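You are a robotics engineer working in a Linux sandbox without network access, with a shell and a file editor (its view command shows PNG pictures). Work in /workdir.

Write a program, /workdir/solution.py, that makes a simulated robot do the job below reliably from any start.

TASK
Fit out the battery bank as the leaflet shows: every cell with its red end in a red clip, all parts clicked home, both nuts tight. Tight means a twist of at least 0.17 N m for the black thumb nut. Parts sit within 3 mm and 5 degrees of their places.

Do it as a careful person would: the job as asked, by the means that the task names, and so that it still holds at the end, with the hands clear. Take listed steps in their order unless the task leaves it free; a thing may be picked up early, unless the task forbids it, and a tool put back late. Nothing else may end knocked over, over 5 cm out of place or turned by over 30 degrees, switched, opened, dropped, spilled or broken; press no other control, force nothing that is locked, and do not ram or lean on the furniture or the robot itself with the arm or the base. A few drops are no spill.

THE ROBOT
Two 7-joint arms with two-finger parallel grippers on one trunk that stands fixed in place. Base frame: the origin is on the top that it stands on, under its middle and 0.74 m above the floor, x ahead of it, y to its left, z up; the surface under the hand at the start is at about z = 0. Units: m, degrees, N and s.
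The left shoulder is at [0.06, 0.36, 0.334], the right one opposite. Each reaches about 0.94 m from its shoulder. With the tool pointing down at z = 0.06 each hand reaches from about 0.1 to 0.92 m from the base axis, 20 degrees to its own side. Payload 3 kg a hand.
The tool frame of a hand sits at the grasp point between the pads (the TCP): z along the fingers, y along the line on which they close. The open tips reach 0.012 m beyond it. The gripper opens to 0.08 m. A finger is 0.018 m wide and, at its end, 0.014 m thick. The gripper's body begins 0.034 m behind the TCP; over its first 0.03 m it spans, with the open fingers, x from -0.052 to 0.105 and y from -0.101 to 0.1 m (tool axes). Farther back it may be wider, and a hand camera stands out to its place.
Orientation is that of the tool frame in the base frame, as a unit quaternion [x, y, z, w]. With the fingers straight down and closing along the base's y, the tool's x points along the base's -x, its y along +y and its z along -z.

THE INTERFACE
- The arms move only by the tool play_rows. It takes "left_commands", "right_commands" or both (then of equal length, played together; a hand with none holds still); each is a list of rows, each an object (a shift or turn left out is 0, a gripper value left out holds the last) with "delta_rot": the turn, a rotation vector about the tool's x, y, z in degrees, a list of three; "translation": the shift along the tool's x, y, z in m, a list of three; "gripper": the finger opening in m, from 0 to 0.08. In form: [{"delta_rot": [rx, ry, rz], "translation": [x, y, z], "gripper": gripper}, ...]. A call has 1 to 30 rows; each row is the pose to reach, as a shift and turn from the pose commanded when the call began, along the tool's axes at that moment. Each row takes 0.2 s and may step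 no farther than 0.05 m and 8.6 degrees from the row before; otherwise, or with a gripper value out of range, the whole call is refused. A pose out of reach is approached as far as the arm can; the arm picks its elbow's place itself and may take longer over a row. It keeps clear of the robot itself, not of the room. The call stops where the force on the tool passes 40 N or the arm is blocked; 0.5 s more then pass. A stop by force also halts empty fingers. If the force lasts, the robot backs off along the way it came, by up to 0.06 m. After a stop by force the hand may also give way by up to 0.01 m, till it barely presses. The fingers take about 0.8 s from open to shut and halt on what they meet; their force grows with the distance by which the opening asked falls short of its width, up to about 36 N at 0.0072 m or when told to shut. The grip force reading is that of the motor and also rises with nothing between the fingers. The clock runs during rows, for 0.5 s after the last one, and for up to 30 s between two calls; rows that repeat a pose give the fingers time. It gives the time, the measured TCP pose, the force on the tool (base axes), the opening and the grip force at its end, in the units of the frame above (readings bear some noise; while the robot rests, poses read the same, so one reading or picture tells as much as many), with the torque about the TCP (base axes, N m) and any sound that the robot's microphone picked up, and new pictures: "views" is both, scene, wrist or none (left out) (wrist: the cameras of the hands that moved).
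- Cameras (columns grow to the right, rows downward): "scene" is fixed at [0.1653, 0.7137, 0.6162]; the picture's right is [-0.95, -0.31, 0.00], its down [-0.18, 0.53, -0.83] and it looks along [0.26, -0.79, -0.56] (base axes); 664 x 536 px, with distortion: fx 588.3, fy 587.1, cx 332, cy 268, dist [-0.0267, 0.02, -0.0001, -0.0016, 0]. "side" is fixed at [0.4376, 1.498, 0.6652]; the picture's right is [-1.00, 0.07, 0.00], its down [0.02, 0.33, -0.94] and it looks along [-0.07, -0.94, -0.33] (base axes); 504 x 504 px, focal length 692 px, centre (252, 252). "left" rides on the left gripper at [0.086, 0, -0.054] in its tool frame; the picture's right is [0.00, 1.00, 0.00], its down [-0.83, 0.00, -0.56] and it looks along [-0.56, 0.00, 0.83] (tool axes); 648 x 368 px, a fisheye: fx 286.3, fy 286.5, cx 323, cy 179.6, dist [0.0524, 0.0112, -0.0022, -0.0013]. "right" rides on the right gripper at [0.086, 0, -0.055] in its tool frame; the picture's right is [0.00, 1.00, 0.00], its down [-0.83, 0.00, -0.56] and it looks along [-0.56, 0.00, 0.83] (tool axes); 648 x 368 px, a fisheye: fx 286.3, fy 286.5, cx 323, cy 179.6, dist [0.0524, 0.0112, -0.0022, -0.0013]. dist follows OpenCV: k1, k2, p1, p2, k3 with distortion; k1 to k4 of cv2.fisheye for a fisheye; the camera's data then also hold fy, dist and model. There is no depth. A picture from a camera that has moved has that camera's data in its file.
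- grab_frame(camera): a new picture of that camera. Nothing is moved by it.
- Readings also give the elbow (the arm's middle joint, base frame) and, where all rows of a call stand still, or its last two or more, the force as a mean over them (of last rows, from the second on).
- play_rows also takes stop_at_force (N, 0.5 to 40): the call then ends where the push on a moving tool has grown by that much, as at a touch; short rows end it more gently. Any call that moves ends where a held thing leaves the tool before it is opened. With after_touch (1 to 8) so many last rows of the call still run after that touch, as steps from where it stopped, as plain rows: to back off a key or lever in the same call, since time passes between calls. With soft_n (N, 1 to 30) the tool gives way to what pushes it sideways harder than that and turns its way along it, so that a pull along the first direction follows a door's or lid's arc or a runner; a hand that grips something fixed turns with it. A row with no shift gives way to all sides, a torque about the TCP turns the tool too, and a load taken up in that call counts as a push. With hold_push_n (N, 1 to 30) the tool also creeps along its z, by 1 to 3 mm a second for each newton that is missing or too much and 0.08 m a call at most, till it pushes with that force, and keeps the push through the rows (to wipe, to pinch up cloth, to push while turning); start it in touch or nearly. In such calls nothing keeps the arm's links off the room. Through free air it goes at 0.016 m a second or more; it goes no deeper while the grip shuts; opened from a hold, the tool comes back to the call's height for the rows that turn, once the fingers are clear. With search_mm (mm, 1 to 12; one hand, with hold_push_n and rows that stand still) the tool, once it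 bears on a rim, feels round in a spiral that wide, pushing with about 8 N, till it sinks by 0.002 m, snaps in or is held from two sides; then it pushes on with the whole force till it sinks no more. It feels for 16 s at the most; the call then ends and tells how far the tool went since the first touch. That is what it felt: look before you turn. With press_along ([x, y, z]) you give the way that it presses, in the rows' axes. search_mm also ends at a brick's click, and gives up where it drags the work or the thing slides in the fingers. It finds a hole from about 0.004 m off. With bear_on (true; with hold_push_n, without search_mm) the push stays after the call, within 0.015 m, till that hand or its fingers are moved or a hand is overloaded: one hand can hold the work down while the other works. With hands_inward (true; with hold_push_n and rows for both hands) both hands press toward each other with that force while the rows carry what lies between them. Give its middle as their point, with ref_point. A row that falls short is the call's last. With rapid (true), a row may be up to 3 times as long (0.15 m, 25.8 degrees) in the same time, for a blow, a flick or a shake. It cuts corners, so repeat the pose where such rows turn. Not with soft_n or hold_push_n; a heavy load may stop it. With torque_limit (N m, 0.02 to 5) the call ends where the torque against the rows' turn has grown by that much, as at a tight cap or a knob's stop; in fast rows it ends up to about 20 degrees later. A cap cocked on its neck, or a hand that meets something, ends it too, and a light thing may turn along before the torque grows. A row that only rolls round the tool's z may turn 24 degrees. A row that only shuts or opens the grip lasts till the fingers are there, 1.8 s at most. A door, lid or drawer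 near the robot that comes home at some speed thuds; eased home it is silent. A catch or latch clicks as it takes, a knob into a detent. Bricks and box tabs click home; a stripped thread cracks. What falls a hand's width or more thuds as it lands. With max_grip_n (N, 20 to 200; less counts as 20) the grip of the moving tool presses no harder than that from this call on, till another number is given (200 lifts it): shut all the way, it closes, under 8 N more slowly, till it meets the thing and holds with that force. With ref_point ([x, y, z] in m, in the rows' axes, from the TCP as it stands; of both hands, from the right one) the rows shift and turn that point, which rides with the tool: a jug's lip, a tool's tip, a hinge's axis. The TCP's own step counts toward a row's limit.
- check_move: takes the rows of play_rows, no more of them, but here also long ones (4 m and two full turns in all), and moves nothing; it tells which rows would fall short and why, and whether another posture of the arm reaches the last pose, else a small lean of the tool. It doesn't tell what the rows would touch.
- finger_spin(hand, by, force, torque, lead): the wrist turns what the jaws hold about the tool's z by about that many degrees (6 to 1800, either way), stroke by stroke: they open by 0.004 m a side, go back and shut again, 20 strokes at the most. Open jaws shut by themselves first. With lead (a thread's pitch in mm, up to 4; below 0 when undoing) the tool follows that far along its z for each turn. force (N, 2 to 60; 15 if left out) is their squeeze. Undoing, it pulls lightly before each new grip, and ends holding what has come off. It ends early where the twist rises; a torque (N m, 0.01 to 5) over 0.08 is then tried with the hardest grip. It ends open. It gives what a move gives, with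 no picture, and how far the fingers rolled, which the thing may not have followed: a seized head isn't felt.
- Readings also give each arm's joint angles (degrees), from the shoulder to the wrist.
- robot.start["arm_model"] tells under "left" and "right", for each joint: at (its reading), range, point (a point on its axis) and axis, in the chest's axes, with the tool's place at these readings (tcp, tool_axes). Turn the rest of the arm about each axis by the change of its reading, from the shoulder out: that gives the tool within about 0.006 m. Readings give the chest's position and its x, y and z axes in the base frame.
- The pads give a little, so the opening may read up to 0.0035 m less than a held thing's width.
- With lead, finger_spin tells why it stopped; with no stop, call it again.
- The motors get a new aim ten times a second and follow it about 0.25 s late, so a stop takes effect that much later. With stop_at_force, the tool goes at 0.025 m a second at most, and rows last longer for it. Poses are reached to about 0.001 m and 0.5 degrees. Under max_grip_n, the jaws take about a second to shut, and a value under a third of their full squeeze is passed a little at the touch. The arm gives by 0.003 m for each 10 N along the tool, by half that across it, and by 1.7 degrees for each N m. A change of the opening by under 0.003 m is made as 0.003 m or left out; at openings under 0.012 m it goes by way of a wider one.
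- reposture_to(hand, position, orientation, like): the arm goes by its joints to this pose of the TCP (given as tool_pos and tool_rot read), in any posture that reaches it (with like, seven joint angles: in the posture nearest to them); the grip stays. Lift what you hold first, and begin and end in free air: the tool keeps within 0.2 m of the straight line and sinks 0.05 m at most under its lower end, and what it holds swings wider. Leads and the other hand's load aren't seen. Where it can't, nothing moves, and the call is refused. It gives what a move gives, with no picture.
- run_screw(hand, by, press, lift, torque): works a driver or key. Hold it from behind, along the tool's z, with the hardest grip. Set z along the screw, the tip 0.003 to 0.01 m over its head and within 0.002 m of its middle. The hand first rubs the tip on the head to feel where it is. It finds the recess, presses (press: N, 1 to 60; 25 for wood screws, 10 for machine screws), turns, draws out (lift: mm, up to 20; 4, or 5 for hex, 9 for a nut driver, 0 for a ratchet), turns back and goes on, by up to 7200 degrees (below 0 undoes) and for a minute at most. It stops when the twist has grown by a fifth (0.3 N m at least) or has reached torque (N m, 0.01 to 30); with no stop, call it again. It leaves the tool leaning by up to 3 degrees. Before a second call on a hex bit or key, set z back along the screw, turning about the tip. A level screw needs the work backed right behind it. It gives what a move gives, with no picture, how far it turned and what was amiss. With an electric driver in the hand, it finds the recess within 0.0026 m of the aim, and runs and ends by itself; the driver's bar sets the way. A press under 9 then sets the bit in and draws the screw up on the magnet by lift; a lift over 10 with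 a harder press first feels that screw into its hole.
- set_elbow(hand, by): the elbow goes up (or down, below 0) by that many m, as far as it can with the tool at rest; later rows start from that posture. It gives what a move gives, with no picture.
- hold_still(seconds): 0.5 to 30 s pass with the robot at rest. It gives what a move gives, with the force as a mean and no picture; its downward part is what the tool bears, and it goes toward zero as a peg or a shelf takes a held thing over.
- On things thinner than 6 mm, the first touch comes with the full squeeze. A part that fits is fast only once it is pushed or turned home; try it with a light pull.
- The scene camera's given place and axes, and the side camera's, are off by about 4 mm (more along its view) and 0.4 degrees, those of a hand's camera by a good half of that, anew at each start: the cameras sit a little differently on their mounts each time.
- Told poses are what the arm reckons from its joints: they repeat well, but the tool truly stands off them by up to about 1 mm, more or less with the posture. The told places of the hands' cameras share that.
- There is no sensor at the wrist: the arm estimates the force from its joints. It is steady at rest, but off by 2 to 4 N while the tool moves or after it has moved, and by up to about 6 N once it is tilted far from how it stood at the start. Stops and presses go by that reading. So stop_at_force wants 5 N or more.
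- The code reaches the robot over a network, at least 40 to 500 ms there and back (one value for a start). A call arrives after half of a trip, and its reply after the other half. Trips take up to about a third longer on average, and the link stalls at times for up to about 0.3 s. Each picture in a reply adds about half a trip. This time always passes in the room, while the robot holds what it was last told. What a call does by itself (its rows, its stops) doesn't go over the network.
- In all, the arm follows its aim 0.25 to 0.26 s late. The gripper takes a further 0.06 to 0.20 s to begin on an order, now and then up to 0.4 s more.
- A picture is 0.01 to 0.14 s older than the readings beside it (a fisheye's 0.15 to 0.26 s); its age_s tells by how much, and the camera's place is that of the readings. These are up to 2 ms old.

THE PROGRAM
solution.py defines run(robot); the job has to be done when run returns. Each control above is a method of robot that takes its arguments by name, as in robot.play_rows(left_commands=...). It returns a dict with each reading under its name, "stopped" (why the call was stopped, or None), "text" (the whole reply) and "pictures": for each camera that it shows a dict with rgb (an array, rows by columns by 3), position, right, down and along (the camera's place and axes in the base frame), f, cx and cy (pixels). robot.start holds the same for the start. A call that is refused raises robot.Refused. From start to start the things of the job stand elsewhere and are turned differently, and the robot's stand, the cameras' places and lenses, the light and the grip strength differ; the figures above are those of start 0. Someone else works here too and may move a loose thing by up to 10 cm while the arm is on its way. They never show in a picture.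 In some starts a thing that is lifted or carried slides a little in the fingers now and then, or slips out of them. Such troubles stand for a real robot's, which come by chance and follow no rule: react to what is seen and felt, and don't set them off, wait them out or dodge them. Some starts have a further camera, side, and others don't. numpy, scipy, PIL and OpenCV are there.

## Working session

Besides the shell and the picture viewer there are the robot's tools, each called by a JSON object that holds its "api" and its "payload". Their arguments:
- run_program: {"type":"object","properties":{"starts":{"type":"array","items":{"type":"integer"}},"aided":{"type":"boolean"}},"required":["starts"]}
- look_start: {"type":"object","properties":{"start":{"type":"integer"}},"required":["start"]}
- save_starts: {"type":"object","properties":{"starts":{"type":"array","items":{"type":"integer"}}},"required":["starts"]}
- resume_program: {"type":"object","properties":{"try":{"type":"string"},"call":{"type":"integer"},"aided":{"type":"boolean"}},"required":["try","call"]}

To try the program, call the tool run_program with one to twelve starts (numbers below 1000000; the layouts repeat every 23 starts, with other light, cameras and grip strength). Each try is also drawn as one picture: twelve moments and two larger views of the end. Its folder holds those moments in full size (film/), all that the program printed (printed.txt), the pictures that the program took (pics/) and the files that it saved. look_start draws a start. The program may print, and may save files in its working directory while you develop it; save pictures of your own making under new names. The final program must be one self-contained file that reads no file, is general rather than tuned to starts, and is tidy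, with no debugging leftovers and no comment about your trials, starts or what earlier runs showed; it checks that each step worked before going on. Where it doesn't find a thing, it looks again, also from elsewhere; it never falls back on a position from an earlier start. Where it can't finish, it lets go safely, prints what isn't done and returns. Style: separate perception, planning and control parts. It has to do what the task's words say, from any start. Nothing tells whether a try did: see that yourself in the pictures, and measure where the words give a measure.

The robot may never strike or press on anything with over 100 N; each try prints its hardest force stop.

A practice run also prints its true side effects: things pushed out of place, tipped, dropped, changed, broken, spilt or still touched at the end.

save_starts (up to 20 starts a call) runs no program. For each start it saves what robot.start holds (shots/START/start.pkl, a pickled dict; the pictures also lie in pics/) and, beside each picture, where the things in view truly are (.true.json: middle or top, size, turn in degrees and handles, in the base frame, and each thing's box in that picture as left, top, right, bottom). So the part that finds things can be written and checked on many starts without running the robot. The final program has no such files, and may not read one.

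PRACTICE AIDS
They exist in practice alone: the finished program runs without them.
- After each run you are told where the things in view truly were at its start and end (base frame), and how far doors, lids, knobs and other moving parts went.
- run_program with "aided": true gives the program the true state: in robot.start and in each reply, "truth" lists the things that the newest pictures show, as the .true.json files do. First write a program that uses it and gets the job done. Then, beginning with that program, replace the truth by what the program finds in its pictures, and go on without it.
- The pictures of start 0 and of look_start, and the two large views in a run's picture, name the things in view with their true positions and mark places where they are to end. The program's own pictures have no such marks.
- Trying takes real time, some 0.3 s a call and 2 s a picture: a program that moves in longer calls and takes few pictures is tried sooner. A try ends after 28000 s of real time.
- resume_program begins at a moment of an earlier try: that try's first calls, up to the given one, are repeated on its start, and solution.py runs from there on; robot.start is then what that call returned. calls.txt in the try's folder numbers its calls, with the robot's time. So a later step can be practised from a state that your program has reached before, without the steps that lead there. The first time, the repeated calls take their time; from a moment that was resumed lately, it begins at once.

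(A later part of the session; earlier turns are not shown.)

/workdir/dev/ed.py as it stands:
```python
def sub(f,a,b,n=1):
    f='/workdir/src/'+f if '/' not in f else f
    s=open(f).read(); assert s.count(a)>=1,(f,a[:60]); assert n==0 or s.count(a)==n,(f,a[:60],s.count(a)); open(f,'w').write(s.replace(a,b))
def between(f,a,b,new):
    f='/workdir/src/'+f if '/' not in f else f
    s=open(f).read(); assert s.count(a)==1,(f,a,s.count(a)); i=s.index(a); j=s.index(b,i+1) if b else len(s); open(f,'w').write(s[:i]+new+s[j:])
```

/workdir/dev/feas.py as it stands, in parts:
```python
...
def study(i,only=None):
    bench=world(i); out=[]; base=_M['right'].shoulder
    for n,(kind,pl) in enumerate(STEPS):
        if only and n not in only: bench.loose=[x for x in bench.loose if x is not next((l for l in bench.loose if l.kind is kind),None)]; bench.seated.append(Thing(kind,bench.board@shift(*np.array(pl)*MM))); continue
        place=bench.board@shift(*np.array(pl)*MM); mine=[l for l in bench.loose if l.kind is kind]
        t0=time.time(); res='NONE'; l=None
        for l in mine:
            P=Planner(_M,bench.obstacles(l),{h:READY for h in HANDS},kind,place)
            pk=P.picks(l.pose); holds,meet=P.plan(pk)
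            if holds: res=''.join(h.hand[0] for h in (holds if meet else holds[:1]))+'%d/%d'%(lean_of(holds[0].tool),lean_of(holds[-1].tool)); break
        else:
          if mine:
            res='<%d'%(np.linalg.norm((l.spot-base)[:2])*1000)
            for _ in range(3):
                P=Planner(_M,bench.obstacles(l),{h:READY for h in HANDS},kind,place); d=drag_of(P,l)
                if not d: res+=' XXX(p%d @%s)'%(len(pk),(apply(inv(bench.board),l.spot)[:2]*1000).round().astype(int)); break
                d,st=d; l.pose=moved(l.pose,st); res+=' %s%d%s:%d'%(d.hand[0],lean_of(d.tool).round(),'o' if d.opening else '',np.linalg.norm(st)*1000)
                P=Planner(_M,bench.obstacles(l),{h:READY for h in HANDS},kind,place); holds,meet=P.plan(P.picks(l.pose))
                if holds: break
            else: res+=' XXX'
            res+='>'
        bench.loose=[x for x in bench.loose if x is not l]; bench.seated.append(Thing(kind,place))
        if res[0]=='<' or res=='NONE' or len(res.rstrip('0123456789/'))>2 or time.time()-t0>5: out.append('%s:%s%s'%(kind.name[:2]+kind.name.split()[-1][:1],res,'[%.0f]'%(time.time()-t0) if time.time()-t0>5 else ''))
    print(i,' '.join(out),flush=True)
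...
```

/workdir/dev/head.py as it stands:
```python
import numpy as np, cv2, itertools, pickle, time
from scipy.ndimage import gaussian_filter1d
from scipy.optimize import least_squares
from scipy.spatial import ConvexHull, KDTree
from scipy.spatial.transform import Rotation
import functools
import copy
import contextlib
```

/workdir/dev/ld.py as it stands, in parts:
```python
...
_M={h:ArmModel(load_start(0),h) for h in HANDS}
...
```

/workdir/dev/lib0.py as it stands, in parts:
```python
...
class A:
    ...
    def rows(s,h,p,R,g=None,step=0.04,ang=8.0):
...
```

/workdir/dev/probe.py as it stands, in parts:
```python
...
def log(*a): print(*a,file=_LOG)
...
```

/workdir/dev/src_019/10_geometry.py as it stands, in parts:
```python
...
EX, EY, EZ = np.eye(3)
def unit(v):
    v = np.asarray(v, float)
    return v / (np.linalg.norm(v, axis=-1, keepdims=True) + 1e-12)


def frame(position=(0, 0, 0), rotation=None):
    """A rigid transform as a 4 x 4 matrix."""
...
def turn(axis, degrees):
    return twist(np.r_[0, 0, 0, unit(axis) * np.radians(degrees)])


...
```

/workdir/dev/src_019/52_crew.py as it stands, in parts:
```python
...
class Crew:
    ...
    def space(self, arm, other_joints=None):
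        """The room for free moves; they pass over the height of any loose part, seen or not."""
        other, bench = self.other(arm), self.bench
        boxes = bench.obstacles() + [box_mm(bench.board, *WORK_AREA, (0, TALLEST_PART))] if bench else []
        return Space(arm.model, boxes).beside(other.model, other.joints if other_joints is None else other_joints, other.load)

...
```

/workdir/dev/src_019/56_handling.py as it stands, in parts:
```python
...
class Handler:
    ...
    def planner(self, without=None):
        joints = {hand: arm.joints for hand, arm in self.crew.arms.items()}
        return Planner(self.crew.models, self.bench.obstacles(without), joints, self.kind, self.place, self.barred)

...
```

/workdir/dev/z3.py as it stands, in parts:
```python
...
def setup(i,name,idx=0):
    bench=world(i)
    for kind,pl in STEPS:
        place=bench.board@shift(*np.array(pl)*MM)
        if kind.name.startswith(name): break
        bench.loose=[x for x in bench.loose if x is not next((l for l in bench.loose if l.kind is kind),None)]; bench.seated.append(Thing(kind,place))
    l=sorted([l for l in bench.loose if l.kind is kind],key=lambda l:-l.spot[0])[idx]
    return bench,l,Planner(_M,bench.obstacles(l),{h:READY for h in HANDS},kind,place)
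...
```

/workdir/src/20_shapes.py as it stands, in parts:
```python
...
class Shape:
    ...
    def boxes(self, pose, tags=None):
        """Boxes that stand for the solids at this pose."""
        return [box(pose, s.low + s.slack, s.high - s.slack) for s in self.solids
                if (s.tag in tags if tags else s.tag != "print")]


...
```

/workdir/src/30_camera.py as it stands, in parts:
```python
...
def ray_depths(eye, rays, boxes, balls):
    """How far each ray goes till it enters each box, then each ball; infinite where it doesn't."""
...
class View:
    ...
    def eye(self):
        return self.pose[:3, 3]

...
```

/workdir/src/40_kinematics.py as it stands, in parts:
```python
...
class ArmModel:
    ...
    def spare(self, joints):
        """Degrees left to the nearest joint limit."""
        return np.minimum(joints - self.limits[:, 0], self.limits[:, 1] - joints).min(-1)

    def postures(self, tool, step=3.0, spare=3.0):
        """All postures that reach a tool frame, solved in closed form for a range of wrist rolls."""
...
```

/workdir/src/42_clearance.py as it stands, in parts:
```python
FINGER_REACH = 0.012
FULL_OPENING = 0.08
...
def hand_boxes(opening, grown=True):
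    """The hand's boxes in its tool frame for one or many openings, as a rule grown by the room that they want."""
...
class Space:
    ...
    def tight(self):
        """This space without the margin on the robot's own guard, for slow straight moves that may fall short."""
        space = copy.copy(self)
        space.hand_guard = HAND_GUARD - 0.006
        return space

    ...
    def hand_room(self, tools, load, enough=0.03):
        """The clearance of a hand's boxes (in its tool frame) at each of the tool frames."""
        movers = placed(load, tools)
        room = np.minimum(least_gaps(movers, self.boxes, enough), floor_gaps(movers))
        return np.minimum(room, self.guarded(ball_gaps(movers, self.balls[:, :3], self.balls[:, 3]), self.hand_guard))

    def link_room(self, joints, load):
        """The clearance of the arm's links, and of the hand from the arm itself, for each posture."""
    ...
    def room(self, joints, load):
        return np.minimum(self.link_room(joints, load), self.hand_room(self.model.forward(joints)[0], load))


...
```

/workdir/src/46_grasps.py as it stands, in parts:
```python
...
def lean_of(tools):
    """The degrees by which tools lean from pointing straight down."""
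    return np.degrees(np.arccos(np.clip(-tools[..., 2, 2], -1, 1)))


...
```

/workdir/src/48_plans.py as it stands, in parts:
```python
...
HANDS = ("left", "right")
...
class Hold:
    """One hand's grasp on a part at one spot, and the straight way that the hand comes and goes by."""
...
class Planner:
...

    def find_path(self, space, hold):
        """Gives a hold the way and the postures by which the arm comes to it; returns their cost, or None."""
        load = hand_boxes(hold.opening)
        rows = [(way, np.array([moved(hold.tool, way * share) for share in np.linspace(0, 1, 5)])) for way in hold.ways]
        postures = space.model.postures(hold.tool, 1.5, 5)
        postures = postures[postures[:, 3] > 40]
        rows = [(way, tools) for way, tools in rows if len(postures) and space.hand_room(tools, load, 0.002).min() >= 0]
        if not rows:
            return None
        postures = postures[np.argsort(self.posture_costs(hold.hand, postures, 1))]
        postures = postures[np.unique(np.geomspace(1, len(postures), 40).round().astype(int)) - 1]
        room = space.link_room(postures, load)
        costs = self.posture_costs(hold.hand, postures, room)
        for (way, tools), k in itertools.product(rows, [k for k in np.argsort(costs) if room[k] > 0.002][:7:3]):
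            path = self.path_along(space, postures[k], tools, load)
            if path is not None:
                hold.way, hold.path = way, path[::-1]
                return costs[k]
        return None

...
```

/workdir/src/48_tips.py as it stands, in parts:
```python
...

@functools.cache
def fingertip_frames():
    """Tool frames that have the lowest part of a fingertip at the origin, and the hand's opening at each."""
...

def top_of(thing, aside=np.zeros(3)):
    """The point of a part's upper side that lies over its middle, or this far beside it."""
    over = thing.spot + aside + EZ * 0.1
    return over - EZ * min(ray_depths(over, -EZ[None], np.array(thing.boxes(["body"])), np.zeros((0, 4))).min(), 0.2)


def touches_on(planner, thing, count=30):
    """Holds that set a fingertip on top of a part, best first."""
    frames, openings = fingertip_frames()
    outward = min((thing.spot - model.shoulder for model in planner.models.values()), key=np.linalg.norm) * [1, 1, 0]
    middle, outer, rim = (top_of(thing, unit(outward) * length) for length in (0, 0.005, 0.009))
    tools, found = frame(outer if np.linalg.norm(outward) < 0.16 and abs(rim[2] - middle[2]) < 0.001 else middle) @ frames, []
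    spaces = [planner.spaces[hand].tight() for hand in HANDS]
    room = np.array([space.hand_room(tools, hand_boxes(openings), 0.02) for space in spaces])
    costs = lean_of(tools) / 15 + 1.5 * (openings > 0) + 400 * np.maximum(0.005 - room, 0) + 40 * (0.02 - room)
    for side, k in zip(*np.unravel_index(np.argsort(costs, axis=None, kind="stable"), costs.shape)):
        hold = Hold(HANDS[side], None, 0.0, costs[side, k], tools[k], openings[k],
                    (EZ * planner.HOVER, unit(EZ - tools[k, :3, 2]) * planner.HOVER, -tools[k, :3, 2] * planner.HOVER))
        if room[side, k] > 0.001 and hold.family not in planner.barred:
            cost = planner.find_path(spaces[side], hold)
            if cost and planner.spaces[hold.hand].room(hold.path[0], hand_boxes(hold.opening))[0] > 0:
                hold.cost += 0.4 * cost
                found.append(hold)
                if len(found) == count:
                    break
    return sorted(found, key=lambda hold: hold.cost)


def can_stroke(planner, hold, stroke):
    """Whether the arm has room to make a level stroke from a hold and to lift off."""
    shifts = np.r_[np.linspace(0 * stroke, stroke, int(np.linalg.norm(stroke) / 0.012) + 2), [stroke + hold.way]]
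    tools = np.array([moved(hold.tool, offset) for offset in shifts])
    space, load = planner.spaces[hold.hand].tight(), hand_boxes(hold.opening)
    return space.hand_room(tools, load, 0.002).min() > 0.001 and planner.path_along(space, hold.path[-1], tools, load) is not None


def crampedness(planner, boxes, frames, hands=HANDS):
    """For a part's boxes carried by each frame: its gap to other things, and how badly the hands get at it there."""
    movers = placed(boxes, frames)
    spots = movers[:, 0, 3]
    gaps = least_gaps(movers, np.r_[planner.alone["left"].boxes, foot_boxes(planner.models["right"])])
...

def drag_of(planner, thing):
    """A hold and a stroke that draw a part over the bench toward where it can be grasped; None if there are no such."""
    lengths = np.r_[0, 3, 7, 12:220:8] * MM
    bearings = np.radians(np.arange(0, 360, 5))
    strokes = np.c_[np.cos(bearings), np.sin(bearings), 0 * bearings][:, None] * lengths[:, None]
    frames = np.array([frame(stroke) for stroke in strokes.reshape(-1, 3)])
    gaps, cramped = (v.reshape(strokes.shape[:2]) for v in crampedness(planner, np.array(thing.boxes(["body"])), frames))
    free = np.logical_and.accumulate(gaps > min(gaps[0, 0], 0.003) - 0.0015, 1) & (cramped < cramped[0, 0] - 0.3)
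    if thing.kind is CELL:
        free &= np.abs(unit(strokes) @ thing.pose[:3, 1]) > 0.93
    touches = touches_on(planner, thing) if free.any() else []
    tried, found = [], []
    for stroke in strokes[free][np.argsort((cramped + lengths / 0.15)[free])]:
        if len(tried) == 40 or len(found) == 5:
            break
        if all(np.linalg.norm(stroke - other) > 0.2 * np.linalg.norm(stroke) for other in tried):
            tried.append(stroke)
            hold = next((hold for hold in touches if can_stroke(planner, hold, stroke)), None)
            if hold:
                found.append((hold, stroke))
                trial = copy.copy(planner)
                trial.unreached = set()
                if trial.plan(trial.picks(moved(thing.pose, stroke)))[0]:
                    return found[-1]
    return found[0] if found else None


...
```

View /workdir/view/a.png

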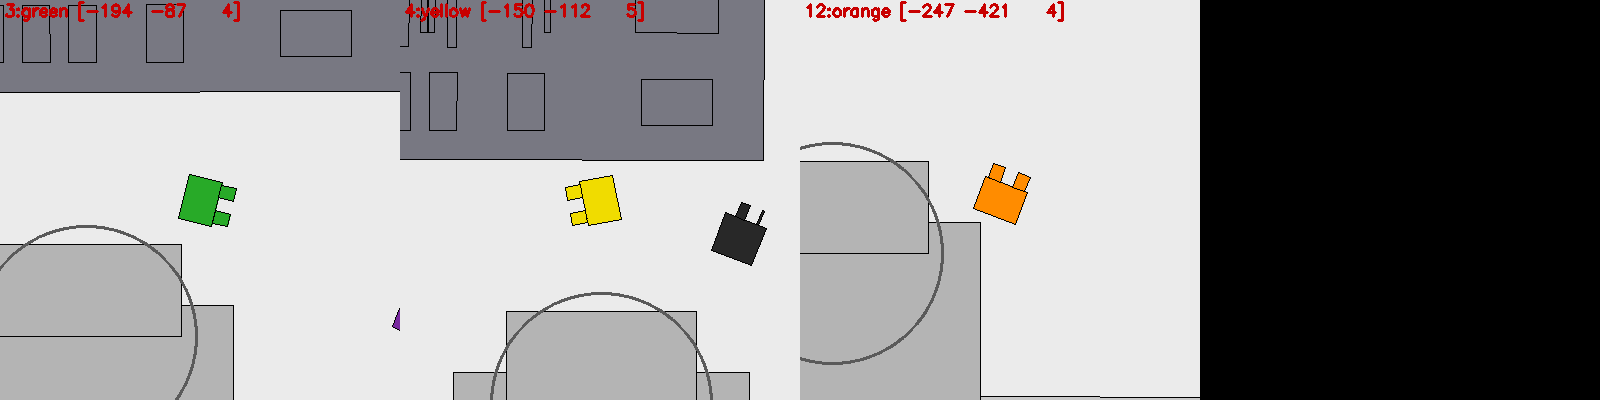

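```bash
cd /workdir/dev && export OMP_NUM_THREADS=1 OPENBLAS_NUM_THREADS=1 && cat > z5.py <<'EOF'
from z3 import *
from z3 import _M
for a in sys.argv[1:]:
    i,n=a.split(':'); bench,l,P=setup(int(i),n)
    fr,op=fingertip_frames(); outward=unit((l.spot-_M['right'].shoulder)*[1,1,0]); tools=frame(top_of(l,outward*0.005))@fr
    t0=time.time(); T=touches_on(P,l); print(a,'touches',len(T),'%.1fs'%(time.time()-t0),[(h.hand[0],int(lean_of(h.tool)),h.path[-1].round().astype(int).tolist()) for h in T[:3]])
    for h in HANDS:
        sp=P.spaces[h].tight(); room=sp.hand_room(tools,hand_boxes(op),0.02); ok=np.flatnonzero(room>0.001); rows=[]
        for k in ok:
            q=sp.model.postures(tools[k],1.5,3); q=q[q[:,3]>36]
            if len(q):
                r=sp.link_room(q,hand_boxes(op[k])); j=r.argmax(); rows.append((r[j],room[k],lean_of(tools[k]),op[k],sp.model.spare(q[j]),q[j].round().astype(int)))
        print(' ',h,'hand ok',len(ok),'ik',len(rows))
        for r in sorted(rows,key=lambda r:-min(r[0],r[1]))[:3]: print('    link %.0f hand %.0f lean %.0f op %.2f spare %.0f'%(r[0]*1000,r[1]*1000,*r[2:5]),r[5])
EOF
(python z5.py 3:green 4:yellow > /tmp/a.txt & python z5.py 12:orange > /tmp/b.txt; wait); cat /tmp/a.txt /tmp/b.txt
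```

```text
3:green touches 0 1.7s []
  left hand ok 3 ik 0
  right hand ok 3 ik 3
    link 23 hand 6 lean 37 op 0.08 spare 4 [-94 -78 122 170  82  77 -68]
    link 11 hand 5 lean 47 op 0.08 spare 3 [-60  11   7 171  45  45 -20]
    link -7 hand 1 lean 60 op 0.08 spare 3 [ -13  -96 -130  162  -71   91   58]
4:yellow touches 0 1.8s []
  left hand ok 1 ik 1
    link -49 hand 7 lean 8 op 0.08 spare 17 [-134  -82 -120   62  -73   62  -56]
  right hand ok 1 ik 1
    link 9 hand 7 lean 8 op 0.08 spare 4 [   6   12  -23  168 -160    5  -56]
12:orange touches 0 1.3s []
  left hand ok 33 ik 0
  right hand ok 33 ik 28
    link 7 hand 1 lean 60 op 0.08 spare 10 [-126  -67  126  164   50   65  -42]
    link -55 hand 8 lean 47 op 0.08 spare 3 [-68  12 -18 171  56  49 -24]
    link -57 hand 1 lean 60 op 0.08 spare 11 [-107   26   40  163  -18   60   -5]
```

```bash
cd /workdir && cat > /tmp/e2.py <<'EOF'
import sys; sys.path.insert(0,'/workdir/dev')
from ed import *
between('48_tips.py','@functools.cache\ndef fingertip_frames','def can_stroke','''def top_of(thing, aside=np.zeros(3)):
    """The point of a part's upper side that lies over its middle, or this far beside it."""
    over = thing.spot + aside + EZ * 0.1
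    return over - EZ * min(ray_depths(over, -EZ[None], np.array(thing.boxes(["body"])), np.zeros((0, 4))).min(), 0.2)


def touch_points(thing):
    """Where a fingertip may press on a part: over its middle, or on a level top not too near the rim."""
    ring = np.array([turn(EZ, angle)[:3, 0] for angle in range(0, 360, 30)])
    middle = top_of(thing)
    return np.array([middle] + [middle + aside for aside in np.r_[ring * 0.004, ring * 0.007, ring * 0.01]
                                if all(abs(top_of(thing, aside + 0.0035 * side)[2] - middle[2]) < 0.001 for side in ring)])


def fingertip_frames(points, count, random):
    """Random tool frames that have the lowest part of a fingertip at one of the points; with their openings and costs."""
    spread = np.where(np.arange(count) < count / 8, 0.2, 1)
    pitch, roll = (np.round(random.uniform(-most, most, count) * spread / 4) * 4 for most in (64, 36))
    tools = np.tile(np.eye(4), (count, 1, 1))
    tools[:, :3, :3] = Rotation.from_euler("ZYX", np.c_[random.uniform(0, 360, count), 180 + pitch, roll], degrees=True).as_matrix()
    openings = FULL_OPENING * (roll != 0) * (random.random(count) < 0.6)
    corners = np.c_[np.sign(tools[:, 2, :2].round(6)) * np.c_[np.full(count, 0.009), 0.014 + openings / 2], np.full(count, -FINGER_REACH)]
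    chosen = points[random.integers(len(points), size=count) * (spread == 1)]
    tools[:, :3, 3] = chosen + np.einsum("nij,nj->ni", tools[:, :3, :3], corners)
    return tools, openings, lean_of(tools) / 15 + 1.5 * (openings > 0) + 150 * np.linalg.norm(chosen - points[0], axis=1)


def touches_on(planner, thing, random, count=24):
    """Holds that set a fingertip on top of a part, best first."""
    points, found = touch_points(thing), []
    spaces = [planner.spaces[hand].tight() for hand in HANDS]
    for _ in range(12):
        tools, openings, costs = fingertip_frames(points, 5000, random)
        room = np.array([space.hand_room(tools, hand_boxes(openings), 0.02) for space in spaces])
        costs = np.where(room > 0.001, costs + 400 * np.maximum(0.005 - room, 0) + 40 * (0.02 - room), np.inf)
        for side, k in zip(*np.unravel_index(np.argsort(costs, axis=None)[:np.isfinite(costs).sum()], costs.shape)):
            hold = Hold(HANDS[side], None, 0.0, costs[side, k], tools[k], openings[k],
                        [unit(EZ * up - tools[k, :3, 2]) * planner.HOVER for up in (100, 1, 0)])
            cost = hold.family not in planner.barred and planner.find_path(spaces[side], hold, spare=3.5)
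            if cost and planner.spaces[hold.hand].room(hold.path[0], hand_boxes(hold.opening))[0] > 0:
                hold.cost += 0.4 * cost
                found.append(hold)
                if len(found) == count:
                    return sorted(found, key=lambda hold: hold.cost)
    return sorted(found, key=lambda hold: hold.cost)


''')
sub('48_tips.py','def drag_of(planner, thing):','def drag_of(planner, thing, random):')
sub('48_tips.py','touches_on(planner, thing) if free','touches_on(planner, thing, random) if free')
sub('48_plans.py','def find_path(self, space, hold):','def find_path(self, space, hold, spare=5):')
sub('48_plans.py','space.model.postures(hold.tool, 1.5, 5)','space.model.postures(hold.tool, 1.5, spare)')
sub('/workdir/dev/feas.py','drag_of(P,l)','drag_of(P,l,np.random.default_rng(_))')
EOF
python /tmp/e2.py; cd dev; cat > z5.py <<'EOF'
from z3 import *
from z3 import _M
for a in sys.argv[1:]:
    i,n=a.split(':'); bench,l,P=setup(int(i),n)
    t0=time.time(); T=touches_on(P,l,np.random.default_rng(0)); print(a,'touches',len(T),'%.1fs'%(time.time()-t0))
    for h in T[:5]: print('   ',h.hand[0],int(lean_of(h.tool)),'%.1f'%h.cost,h.path[-1].round().astype(int),h.path[0].round().astype(int),'room %.0f'%(P.spaces[h.hand].room(h.path[-1],hand_boxes(h.opening))[0]*250))
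    t0=time.time(); d=drag_of(P,l,np.random.default_rng(0)); print('  drag',d and (d[0].path[-1].round().astype(int),(d[1]*1000).round()),'%.1fs'%(time.time()-t0))
EOF
export OMP_NUM_THREADS=1 OPENBLAS_NUM_THREADS=1;(python z5.py 3:green 4:yellow 16:orange > /tmp/a.txt 2>&1 & python z5.py 12:orange 21:yellow 22:green > /tmp/b.txt 2>&1; wait); cat /tmp/a.txt /tmp/b.txt; python -c "
from ld import *
from ld import _M
print(_M['right'].limits.T)"
```

```text
3:green touches 17 15.3s
    r 44 7.2 [-43  13  -1 170 -33  42   6] [-42   0   3 171 -24  52  -1] room 0
    r 44 7.2 [-47  13   3 170 -37  42   8] [-45   0   8 171 -25  52  -1] room -0
    r 48 7.6 [-44  15  -1 167 -25  46   4] [-44   1   0 170 -20  56   0] room -0
    r 47 7.6 [ -2  18 -46 169  61  58 -30] [ -1  -4 -63 173  31  53  -9] room -2
    r 36 7.9 [-92 -85 123 170  85  86 -68] [-89 -87 110 171  74  90 -68] room -5
  drag (array([-43,  13,  -1, 170, -33,  42,   6]), array([ -18., -211.,    0.])) 17.3s
4:yellow touches 0 17.6s
  drag None 18.0s
16:orange touches 24 4.2s
    r 36 6.8 [ 78  61 -59 170  72  57 -70] [ 88  60 -75 173  60  64 -66] room -2
    r 44 6.9 [-39  13  -1 170 -32  42   6] [-38   0   2 171 -23  52  -1] room -3
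    r 48 7.0 [-38  15   3 167 -34  47   6] [-38   1   5 171 -27  55  -1] room 1
    r 40 7.1 [ 74  56 -58 170  63  52 -62] [ 86  55 -75 172  52  60 -57] room -3
    r 49 7.1 [-33  15   1 167 -36  48  12] [-33   0   3 171 -29  57   5] room 2
  drag (array([ 78,  61, -59, 170,  72,  57, -70]), array([158., -42.,   0.])) 5.7s
12:orange touches 1 9.0s
    r 52 8.5 [-53  14   1 169 -43  50  22] [-51   2   5 170 -32  59  15] room -4
  drag None 9.4s
21:yellow touches 24 4.3s
    r 36 6.6 [-112  -73  120  169   78   73  -69] [-105  -72  107  173   67   78  -68] room 2
    r 44 6.8 [-52  13   2 169 -28  43   6] [-52  -2   4 172 -21  53  -1] room -2
    r 47 7.2 [ -9  17 -45 169  64  58 -28] [ -8  -4 -60 173  36  52  -9] room -3
    r 37 7.2 [ 80  74 -58 170  79  70 -66] [ 86  75 -71 172  67  75 -64] room 1
    r 47 7.6 [-10  18 -45 168  61  58 -28] [ -9  -2 -59 171  36  54 -10] room 1
  drag (array([-112,  -73,  120,  169,   78,   73,  -69]), array([ -18., -211.,    0.])) 6.0s
22:green touches 24 1.7s
    l 20 5.2 [-18 -73 112 122 109  61 -82] [-15 -69 107 125 104  63 -80] room 2
    l 20 5.2 [-19 -71 115 120 107  52 -66] [-16 -67 110 122 102  54 -64] room -5
    l 26 5.6 [-17 -79 110 123 120  67 -69] [-15 -75 104 125 114  69 -67] room -1
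    l 28 5.7 [  70   41   14  114 -107    8  102] [ 70  32  13 121 -97   6  94] room -6
    l 36 5.8 [ 51  42  40 125  44  13 -78] [ 49  33  42 128  45  18 -74] room 2
  drag (array([ 81,  33,   5, 120, -95,  26,  84]), array([111., 132.,   0.])) 3.8s
[[-164.  -99. -164.    6. -164.  -13. -209.]
 [ 164.   99.  164.  174.  164.  179.  119.]]
```

```bash
cd /workdir && cat dev/probe.py dev/pb.sh dev/xb.sh dev/lg.sh; ls runs | tail -5; grep -h -o "STOP.*" runs/019*/log.txt | sed 's/[0-9.]\+/N/g' | cut -c1-150 | sort | uniq -c | sort -rn | head; sed -n 200,230p runs/019_start20/log.txt | cut -c1-170
```

```text
# ---- practice tracer ----
import sys, traceback
np.set_printoptions(precision=1, suppress=True, linewidth=200)
_LOG=open('log.txt','w',buffering=1); _S=dict(n=0,t=0,truth=[],crew=None,pics=0); _REC=[]; _VIEWS={}
def log(*a): print(*a,file=_LOG)
def _B(p):
    b=_S['crew'].bench; return (apply(inv(b.board),p) if b else np.array(p))*1000
class _Proxy:
    def __init__(s,r): s.r=r; s.start=r.start; s.Refused=r.Refused
    def __getattr__(s,name):
        f=getattr(s.r,name)
        def g(**k):
            h=k.get('hand') or k.get('camera') or ('left' if 'left_commands' in k else 'right')
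            try: r=f(**k)
            except s.Refused as e:
                _S['n']+=1; log('  #%d REFUSED'%_S['n'],name,h,e,np.round(k.get('like',[]))); raise
            _S['n']+=1
            if name=='grab_frame': _S['truth']=r.get('truth',[]); _S['pics']+=1; return r
            _S['t']=r['time']
            o={a:b for a,b in k.items() if a in('stop_at_force','hold_push_n','search_mm','by')}
            rows=k.get(h+'_commands')
            if rows: o['n']=len(rows); o['d']=np.array(rows[-1]['translation'])*1000; 
            if rows and 'gripper' in rows[0]: o={'grip':round(rows[0]['gripper']*1000,1)}
            x={a:(b.split('): ')[-1][:70] if a=='stopped' else b) for a,b in r.items() if not a.startswith(('left','right','chest','stop' + 's so','stopped in')) and a not in('text','pictures','truth','time') and b}
            if name!='grab_frame' or x: log('  #%d %.0f'%(_S['n'],r['time']),name[:4],h[0],o or '','p',_B(r[h+'_tool_pos']),'f',np.array(r[h+'_ft_force']),'w %.1f'%(r[h+'_width']*1000),np.round(r[h+'_joint angles']).astype(int) if name[:4]=='repo' else '',x or '')
            return r
        return g
def _wrap(owner,name,after):
    f=owner[name] if isinstance(owner,dict) else getattr(owner,name)
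    def g(*a,**k):
        t=time.process_time(); r=f(*a,**k); after(r,time.process_time()-t,*a); return r
    if isinstance(owner,dict): owner[name]=g
    else: setattr(owner,name,g)
_NAMES={'cell':'battery cell','cover':'cell cover','nut':'black thumb nut'}
def _err(kind,pose):
    lo=np.min([s.low for s in kind.shape.solids],0); hi=np.max([s.high for s in kind.shape.solids],0); c=apply(pose,(lo+hi)/2)
    m=[t for t in _S['truth'] if t['name']==_NAMES.get(kind.name,kind.name)]
    if not m: return ''
    t=min(m,key=lambda t:np.linalg.norm(c-t['centre']))
    return 'err %s tilt %.0f/%d'%((c-t['centre'])*1000,np.degrees(np.arccos(np.clip(pose[2,2],-1,1))),t['tilt'])
def _tw(T): return untwist(T)*[1000,1000,1000,57.3,57.3,57.3]
def _look(v,t,crew,arm):
    _S['view']=v; v.call=_S['n']; _VIEWS[v.call]=v_meta=dict(hand=v.hand,pose=v.pose,told=v.told,hands=np.float32(v.hands),balls=np.float32(v.balls),boxes=np.float32(v.boxes),tones=v.tones,tool=arm.pose,truth=_S['truth'])
_wrap(Crew,'look',_look)
def _insp(r,t,f,thing):
    log('inspect',thing.kind.name,_B(thing.spot),'->',r and '%s %s cr %.2f lead %.0f %s'%(r.kind.name,_B(r.spot),r.credence,r.lead,_err(r.kind,r.pose)),'%.1fs'%t,'view',max(_VIEWS))
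_wrap(Finder,'inspect',_insp)
def _ident(r,t,b,colour,spot,views,thorough):
    if thorough: _REC.append(('identify',colour,spot,[v.call for v in views],r and (r.kind.name,r.pose)))
_wrap(Bench,'identify',_ident)
def _held(r,t,kind,view,tool,grasp,rnd):
    r,q=r; _REC.append(('held',kind.name,view.call,tool,grasp,r)); log('held',kind.name,'view',view.call,_tw(inv(tool)@r@grasp),'q %.2f'%q,_err(kind,r),'%.1fs'%t)
_wrap(globals(),'fit_held',_held)
def _sock(r,t,view,shape,place,hiding): log('socket',r*1000)
_wrap(globals(),'socket_shift',_sock)
def _last(r,t,h,arm,thing,*a):
    _REC.append(('last',thing.kind.name,max(_VIEWS),thing.pose,r)); log('last look',thing.kind.name,'view',max(_VIEWS),(r-thing.pose)[:3,3]*1000,'q %.2f'%agreement(_S['view'],thing.kind.shape,r),_err(thing.kind,r))
_wrap(Handler,'last_look',_last)
def _plan(r,t,p,starts):
    log('plan',p.kind.name,len(starts),r[0] and [(h.hand[0],round(h.width*1000),h.opening and round(h.opening*1000),h.tool is not None and round(float(lean_of(h.tool)))) for h in r[0]],'%.1fs'%t)
_wrap(Planner,'plan',_plan)
def _drag(r,t,p,thing): log('drag',r and (r.hand,lean_of(r.tool).round(),(r.stroke[-2]-r.tool)[:3,3]*1000),'%.1fs'%t)
_wrap(globals(),'drag_of',_drag)
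def _conf(r,t,f,arm):
    _REC.append(('seen',f.kind.name,max(_VIEWS),f.place,f.seen[0])); log('confirm',f.kind.name,'view',max(_VIEWS),_tw(inv(f.place)@f.seen[0]),'q %.2f %s'%f.seen[1:],_err(f.kind,f.place),arm.sounds)
_wrap(Fitter,'confirm',_conf)
def _state(tag):
    c=_S['crew']; b=c.bench
    _REC.append(('state',tag,_S['n'],dict(board=b.board,leaflet=b.leaflet,cal={h:(a.correction,a.offset,a.mount) for h,a in c.arms.items()},joints={h:a.joints for h,a in c.arms.items()},
        loose=[(t.kind.name,t.pose,t.credence,t.inspected) for t in b.loose],seated=[(t.kind.name,t.pose) for t in b.seated])))
    pickle.dump((_VIEWS,_REC),open('rec.pkl','wb'))
def _bear(r,t,f):
    log('bearings',f.bench.board[:3,3]*1000,'%.0fs'%t,[(x.kind.name,tuple(_B(x.spot).round().astype(int).tolist()),round(float(x.credence),1)) for x in f.bench.loose])
_wrap(Finder,'take_bearings',_bear)
_init=Crew.__init__
def _ci(s,r): _S['crew']=s; _init(s,r)
Crew.__init__=_ci
_see=Fitter.see_through; _OUT=[]
def _st(f):
    k=_S['step']=_S.get('step',-1)+1
    if k not in DO: return
    log('=== step',k,f.kind.name,'call',_S['n'],'t %.0f'%_S['t']); _state(k); t0=_S['t']
    try: _see(f)
    except Trouble as e:
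        if not GO_ON: raise
        print(e); _OUT.append('%d:FAIL'%k)
        for a in f.crew.arms.values():
            if a.part: a.grip(0.06); a.part=a.hold=None
    else: _OUT.append('%d:%.0f'%(k,_S['t']-t0))
Fitter.see_through=_st
_rec=Fitter.recover
def _rc(f): log('TROUBLE',sys.exc_info()[1]); _state('trouble'); _rec(f)
Fitter.recover=_rc
_run=run
def run(robot):
    try: _run(_Proxy(robot))
    except Exception: traceback.print_exc(limit=-3,file=sys.stdout); log(traceback.format_exc())
    if _S['crew'].bench: _state('end')
    print(' '.join(_OUT),'| t %.0f pics %d cpu %.0f'%(_S['t'],_S['pics'],time.process_time()))
#!/bin/bash
# pb.sh "DO-expression" GO_ON : practice build with tracer
cd /workdir; (cat dev/head.py src/[1-8]*.py; echo; echo "DO=list(${1:-range(18)}); GO_ON=${2:-0}"; cat dev/probe.py $3) > solution.py; python -m pyflakes solution.py 2>/dev/null | head; python -c "import solution"
#!/bin/bash
cd /workdir; cat dev/head.py src/[1-8]*.py $1 > solution.py
#!/bin/bash
# lg.sh RUN STEP [lines] [skip] : compact log of a step
awk "/=== step $2 /{f=1} /=== step $(($2+1)) /{f=0} f" /workdir/runs/$1/log.txt | grep -v " repo .*\] *$" | sed -e "s/'stop_at_force'/saf/; s/the force on the tool changed by as much as was asked[^']*/F/; s/array(//; s/'//g; s/  */ /g; s/\[ /[/g" | cut -c1-170 | tail -n +${4:-1} | head -${3:-50}
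018_start9
019_start0
019_start14
019_start20
019_start5
  #191 337 play r {'stop_at_force': 8, 'n': 6, 'd': array([-0.9, -1. , 49.5])} p [ 74.9 193.7  24.7] f [-0.5  2.2  0.8] w 36.7
  #192 338 play r {'grip': 0.0} p [ 73.2 194.4  24.5] f [-4.6  2.   3.6] w 19.8
  #193 340 play r {'n': 7, 'd': array([ -0.7,   2.8, -49.8])} p [ 73.5 193.8  74.5] f [ 1.8  0.2 -1.9] w 19.8
plan cell 1 [('r', 21, None, False), ('r', 21, 24, 0)] 0.0s
  #194 345 repo r  p [ 78.1 -58.8 144.6] f [-0.1  1.1  3.5] w 19.8 [  -2   23   53  128  -50   58 -137] 
  #195 346 repo r  p [-34.2  40.2  75.5] f [1.7 0.3 1.5] w 19.8 [  -1   42   58  129  -59   42 -170] 
held cell view 196 [ 0.8  1.4 -1.  -0.  -1.   0.2] q 0.65 err [ 0.5 -0.1 -0.3] tilt 90/2 0.7s
  #197 349 play r {'stop_at_force': 8, 'n': 3, 'd': array([-1.2, -2.1, 25.7])} p [-37.2  38.5  49.7] f [1.1 3.3 1.6] w 19.8
  #198 352 play r {'stop_at_force': 24, 'n': 16, 'd': array([-0.3, -0.1, 27.5])} p [-36.5  38.9  34. ] f [0.5 2.7 2.2] w 19.8  {'stopped': 'the force on the tool changed 
  #199 354 play r {'grip': 23.7} p [-36.9  38.8  33.9] f [-1.4  1.9  1.1] w 23.8
  #200 355 play r {'n': 5, 'd': array([  0.6,  -0.1, -40. ])} p [-37.   38.1  73.4] f [-1.   2.1  1.7] w 23.8
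confirm cell view 201 [ 0.1  0.8 -0.3 -0.4  0.6 -0.2] q 0.89 True err [ 0.4 -0.1  0. ] tilt 0/2 snap
=== step 5 cell call 201 t 355
  #202 358 repo r  p [ 96.1  95.1 193.7] f [0.3 2.8 2.7] w 23.8 [  19   31   42  106  -40   58 -159] 
  #203 359 repo r  p [164.  180.8  89.4] f [-0.9  3.4  0.2] w 23.8 [  27   53   33   87  -48   41 -150] 
inspect cell [230.8 176.3  15.3] -> cell [231.7 177.5  10.9] cr 1.04 lead 1072 err [ 0.8 -0.2 -0.1] tilt 81/165 1.3s view 204
plan cell 38 [('l', 21, 37, 16), ('l', 21, 24, 15)] 0.1s
  #205 363 repo r  p [ 137.6 -186.4  438.8] f [1.3 3.2 1.4] w 23.8 [ 10 -21  18 126  -1  65 -67] 
  #206 365 repo r  p [  23.9 -412.2  490.1] f [-1.2  1.3  1.1] w 23.8 [  1 -45  -1 135   0  90 -45] 
  #207 366 play l {'grip': 37.2} p [ 23.  308.  490.9] f [-1.4 -1.3  2.7] w 36.9
  #208 369 repo l  p [-195.2  279.6  521.1] f [-1.1 -1.   1. ] w 36.9 [-18 -66 -22 149  36 133 -10] 
TROUBLE the left arm has no way to where it is needed
  #209 375 repo l  p [ 28.4 467.3 422. ] f [-3.4 -0.7  2.1] w 36.9 [-31 -40  13 144 -18  74 -91] 
  #210 378 repo l  p [265.8 238.9 338.1] f [-1.1  0.1 -0.2] w 36.9 [ -39  -14   45  139  -73   17 -171] 
  #211 379 repo l  p [201.8 177.8 100. ] f [-1.6  0.7  0.9] w 36.9 [  -6   17   16  139  -80   14 -144] 
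inspect cell [231.7 177.5  10.9] -> cell [230.9 177.   11.5] cr 0.95 lead 1080 err [ 0.  -0.6  0.5] tilt 99/165 1.5s view 212
plan cell 58 [('l', 21, 37, 18), ('l', 21, 24, 15)] 0.1s
  #213 387 repo l  p [111.3 104.7 302. ] f [-4.  -1.2  1.7] w 36.9 [ 29 -17  14 148 -60  57 -76] 
  #214 392 repo l  p [253.7 231.3 318.7] f [-1.4 -2.3  2.1] w 36.9 [ 12  -9  -5 139  41  27  92] 
  #215 393 repo l  p [228.7 178.9  68.1] f [-1.2  0.1  1.3] w 36.9 [ 15  24   0 133  49  19  58] 
last look cell view 216 [ 0.1  1.1 -0.9] q 0.73 err [ 0.2  0.5 -0.4] tilt 99/165
```

```bash
cd /workdir && python - <<'EOF'
import re,glob
for f in sorted(glob.glob('runs/019*/log.txt')):
    cur={}; out=[]; step=''
    for l in open(f):
        if l.startswith('=== step'): step=l.split()[3][:2]+l.split()[4][:1]
        m=re.match(r"  #\d+ \d+ (\w+) (\w) (.*?)p \[.* w ([\d.]+)",l)
        if not m: continue
        k,h,o,w=m.groups(); w=float(w)
        if "'grip': 0.0" in o: cur[h]=[step,w,w,w]
        elif "'grip'" in o or k=='fing':
            if h in cur: c=cur.pop(h); out.append('%s%.1f'%(c[0],c[1])+('(%+.1f%+.1f)'%(c[2]-c[1],c[3]-c[1]) if c[3]-c[2]>0.25 else ''))
        elif h in cur: cur[h][2]=min(cur[h][2],w); cur[h][3]=max(cur[h][3],w)
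    print(f[5:16],' '.join(out))
EOF
grep -h -o "'stopped': '[^']*" runs/019*/log.txt | sed 's/[0-9.]\+/N/g' | sort | uniq -c | sort -rn | head; grep -h "fing" runs/019_start20/log.txt | cut -c1-250 | head -3
```

```text
019_start0/ cec68.9 cec19.7 cec19.7 cec19.7 cec0.0 cec69.4 cec20.2 cec19.9 cec19.9 coc59.3 nuc23.1 nuc22.6 blr26.9 blr27.4 pur27.0 pur27.4 vom47.3 chm39.3 chm25.3 chm39.1 yef28.1 yef7.8 yef8.2 grf28.1 grf28.1 grf8.2 orf28.1 orf7.8 blf27.9 blf7.8 isl25.2 isl25.2 isl25.2 isl25.2 isl25.2 isl25.3 isl25.2 isl25.2 isl29.1
019_start14 cec68.9 cec19.9 cec0.0 cec20.2 cec19.9 cec68.6 cec19.9 cec19.9(+0.0+0.3) cec19.9 cec68.6 cec20.2 cec68.4 cec19.9(+0.0+0.3) cec19.7 cec19.9 coc59.5 nuc22.8 nuc23.0 nuc23.3(-0.5+0.0) nuc23.0 blr27.4 blr27.1 blr27.6 pur27.4 pur27.1 pur27.8(-0.4+0.0) vom47.3 chm39.4 yef28.1 yef7.9 grf28.1 orf0.0 grf7.9(-6.9+0.0) orf28.1 orf7.9 orf28.3 blf28.1 blf27.8 blf8.4 isl29.3 isl28.8
019_start20 cec68.4 cec19.8 cec0.0 cec19.8 cec68.5 cec19.9 cec19.6 cec68.8 cec19.8 cec19.8 cec19.9(-0.3+0.0) coc59.5(-0.4+0.0) nuc23.1(+0.0+0.7) nuc22.9 nuc23.2 nuc23.1 blr27.0 blr27.1 pur27.0 pur27.1 vom46.9 vom47.3 chm39.1 yef28.1 yef7.6 grf0.0 grf28.1 grf7.6 orf0.0 orf28.1 orf7.6 blf28.1 blf7.6 isl0.0 isl28.6 isl11.1
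019_start5/ cec20.0 cec20.0 cec20.0 cec0.0 cec69.4 cec20.3(-0.3+0.0) cec20.0 cec20.0 cec68.6 cec20.0 coc13.2(+0.0+0.3) coc59.7 nuc23.2 nuc23.2 nuc22.7 blr27.0 blr27.3 pur27.3 pur27.0 vom47.3 chm25.4 yef0.0 yef28.1 yef7.8 grf0.0 grf28.1 grf27.8 orf28.1 orf7.8 blf27.8 blf27.8 blf8.4 isl25.1 isl25.1 isl25.1 isl25.1 isl25.1 isl25.1 isl25.1 isl25.1 isl29.4
    110 'stopped': 'the force on the tool changed by as much as was asked; the commanded p
     12 'stopped': 'it sank and bears again, or is held from two sides; the commanded pose
      6 'stopped': 'the twist at the wrist rose to the torque asked for
      2 'stopped': 'the force on the tool passed its limit at N N (the readings are from 
      2 'stopped': 'the force on the tool changed by as much as was asked (hand on the oth
  #270 550 fing l {'by': 1000} p [ -0.7 -93.1  72.2] f [-0.3 -0.8  2.6] w 37.0  {'fingers rolled': 1000.0, 'strokes': 7}
  #271 614 fing l {'by': 1000} p [ -0.7 -93.8  72.4] f [-1.  -0.8  1.3] w 36.7  {'fingers rolled': 1000.0, 'strokes': 7}
  #272 646 fing l {'by': 1000} p [ -1.4 -93.2  73.4] f [-1.8 -1.4  1.6] w 36.4  {'stopped': 'the twist at the wrist rose to the torque asked for', 'fingers rolled': 192.0, 'strokes': 4}
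```

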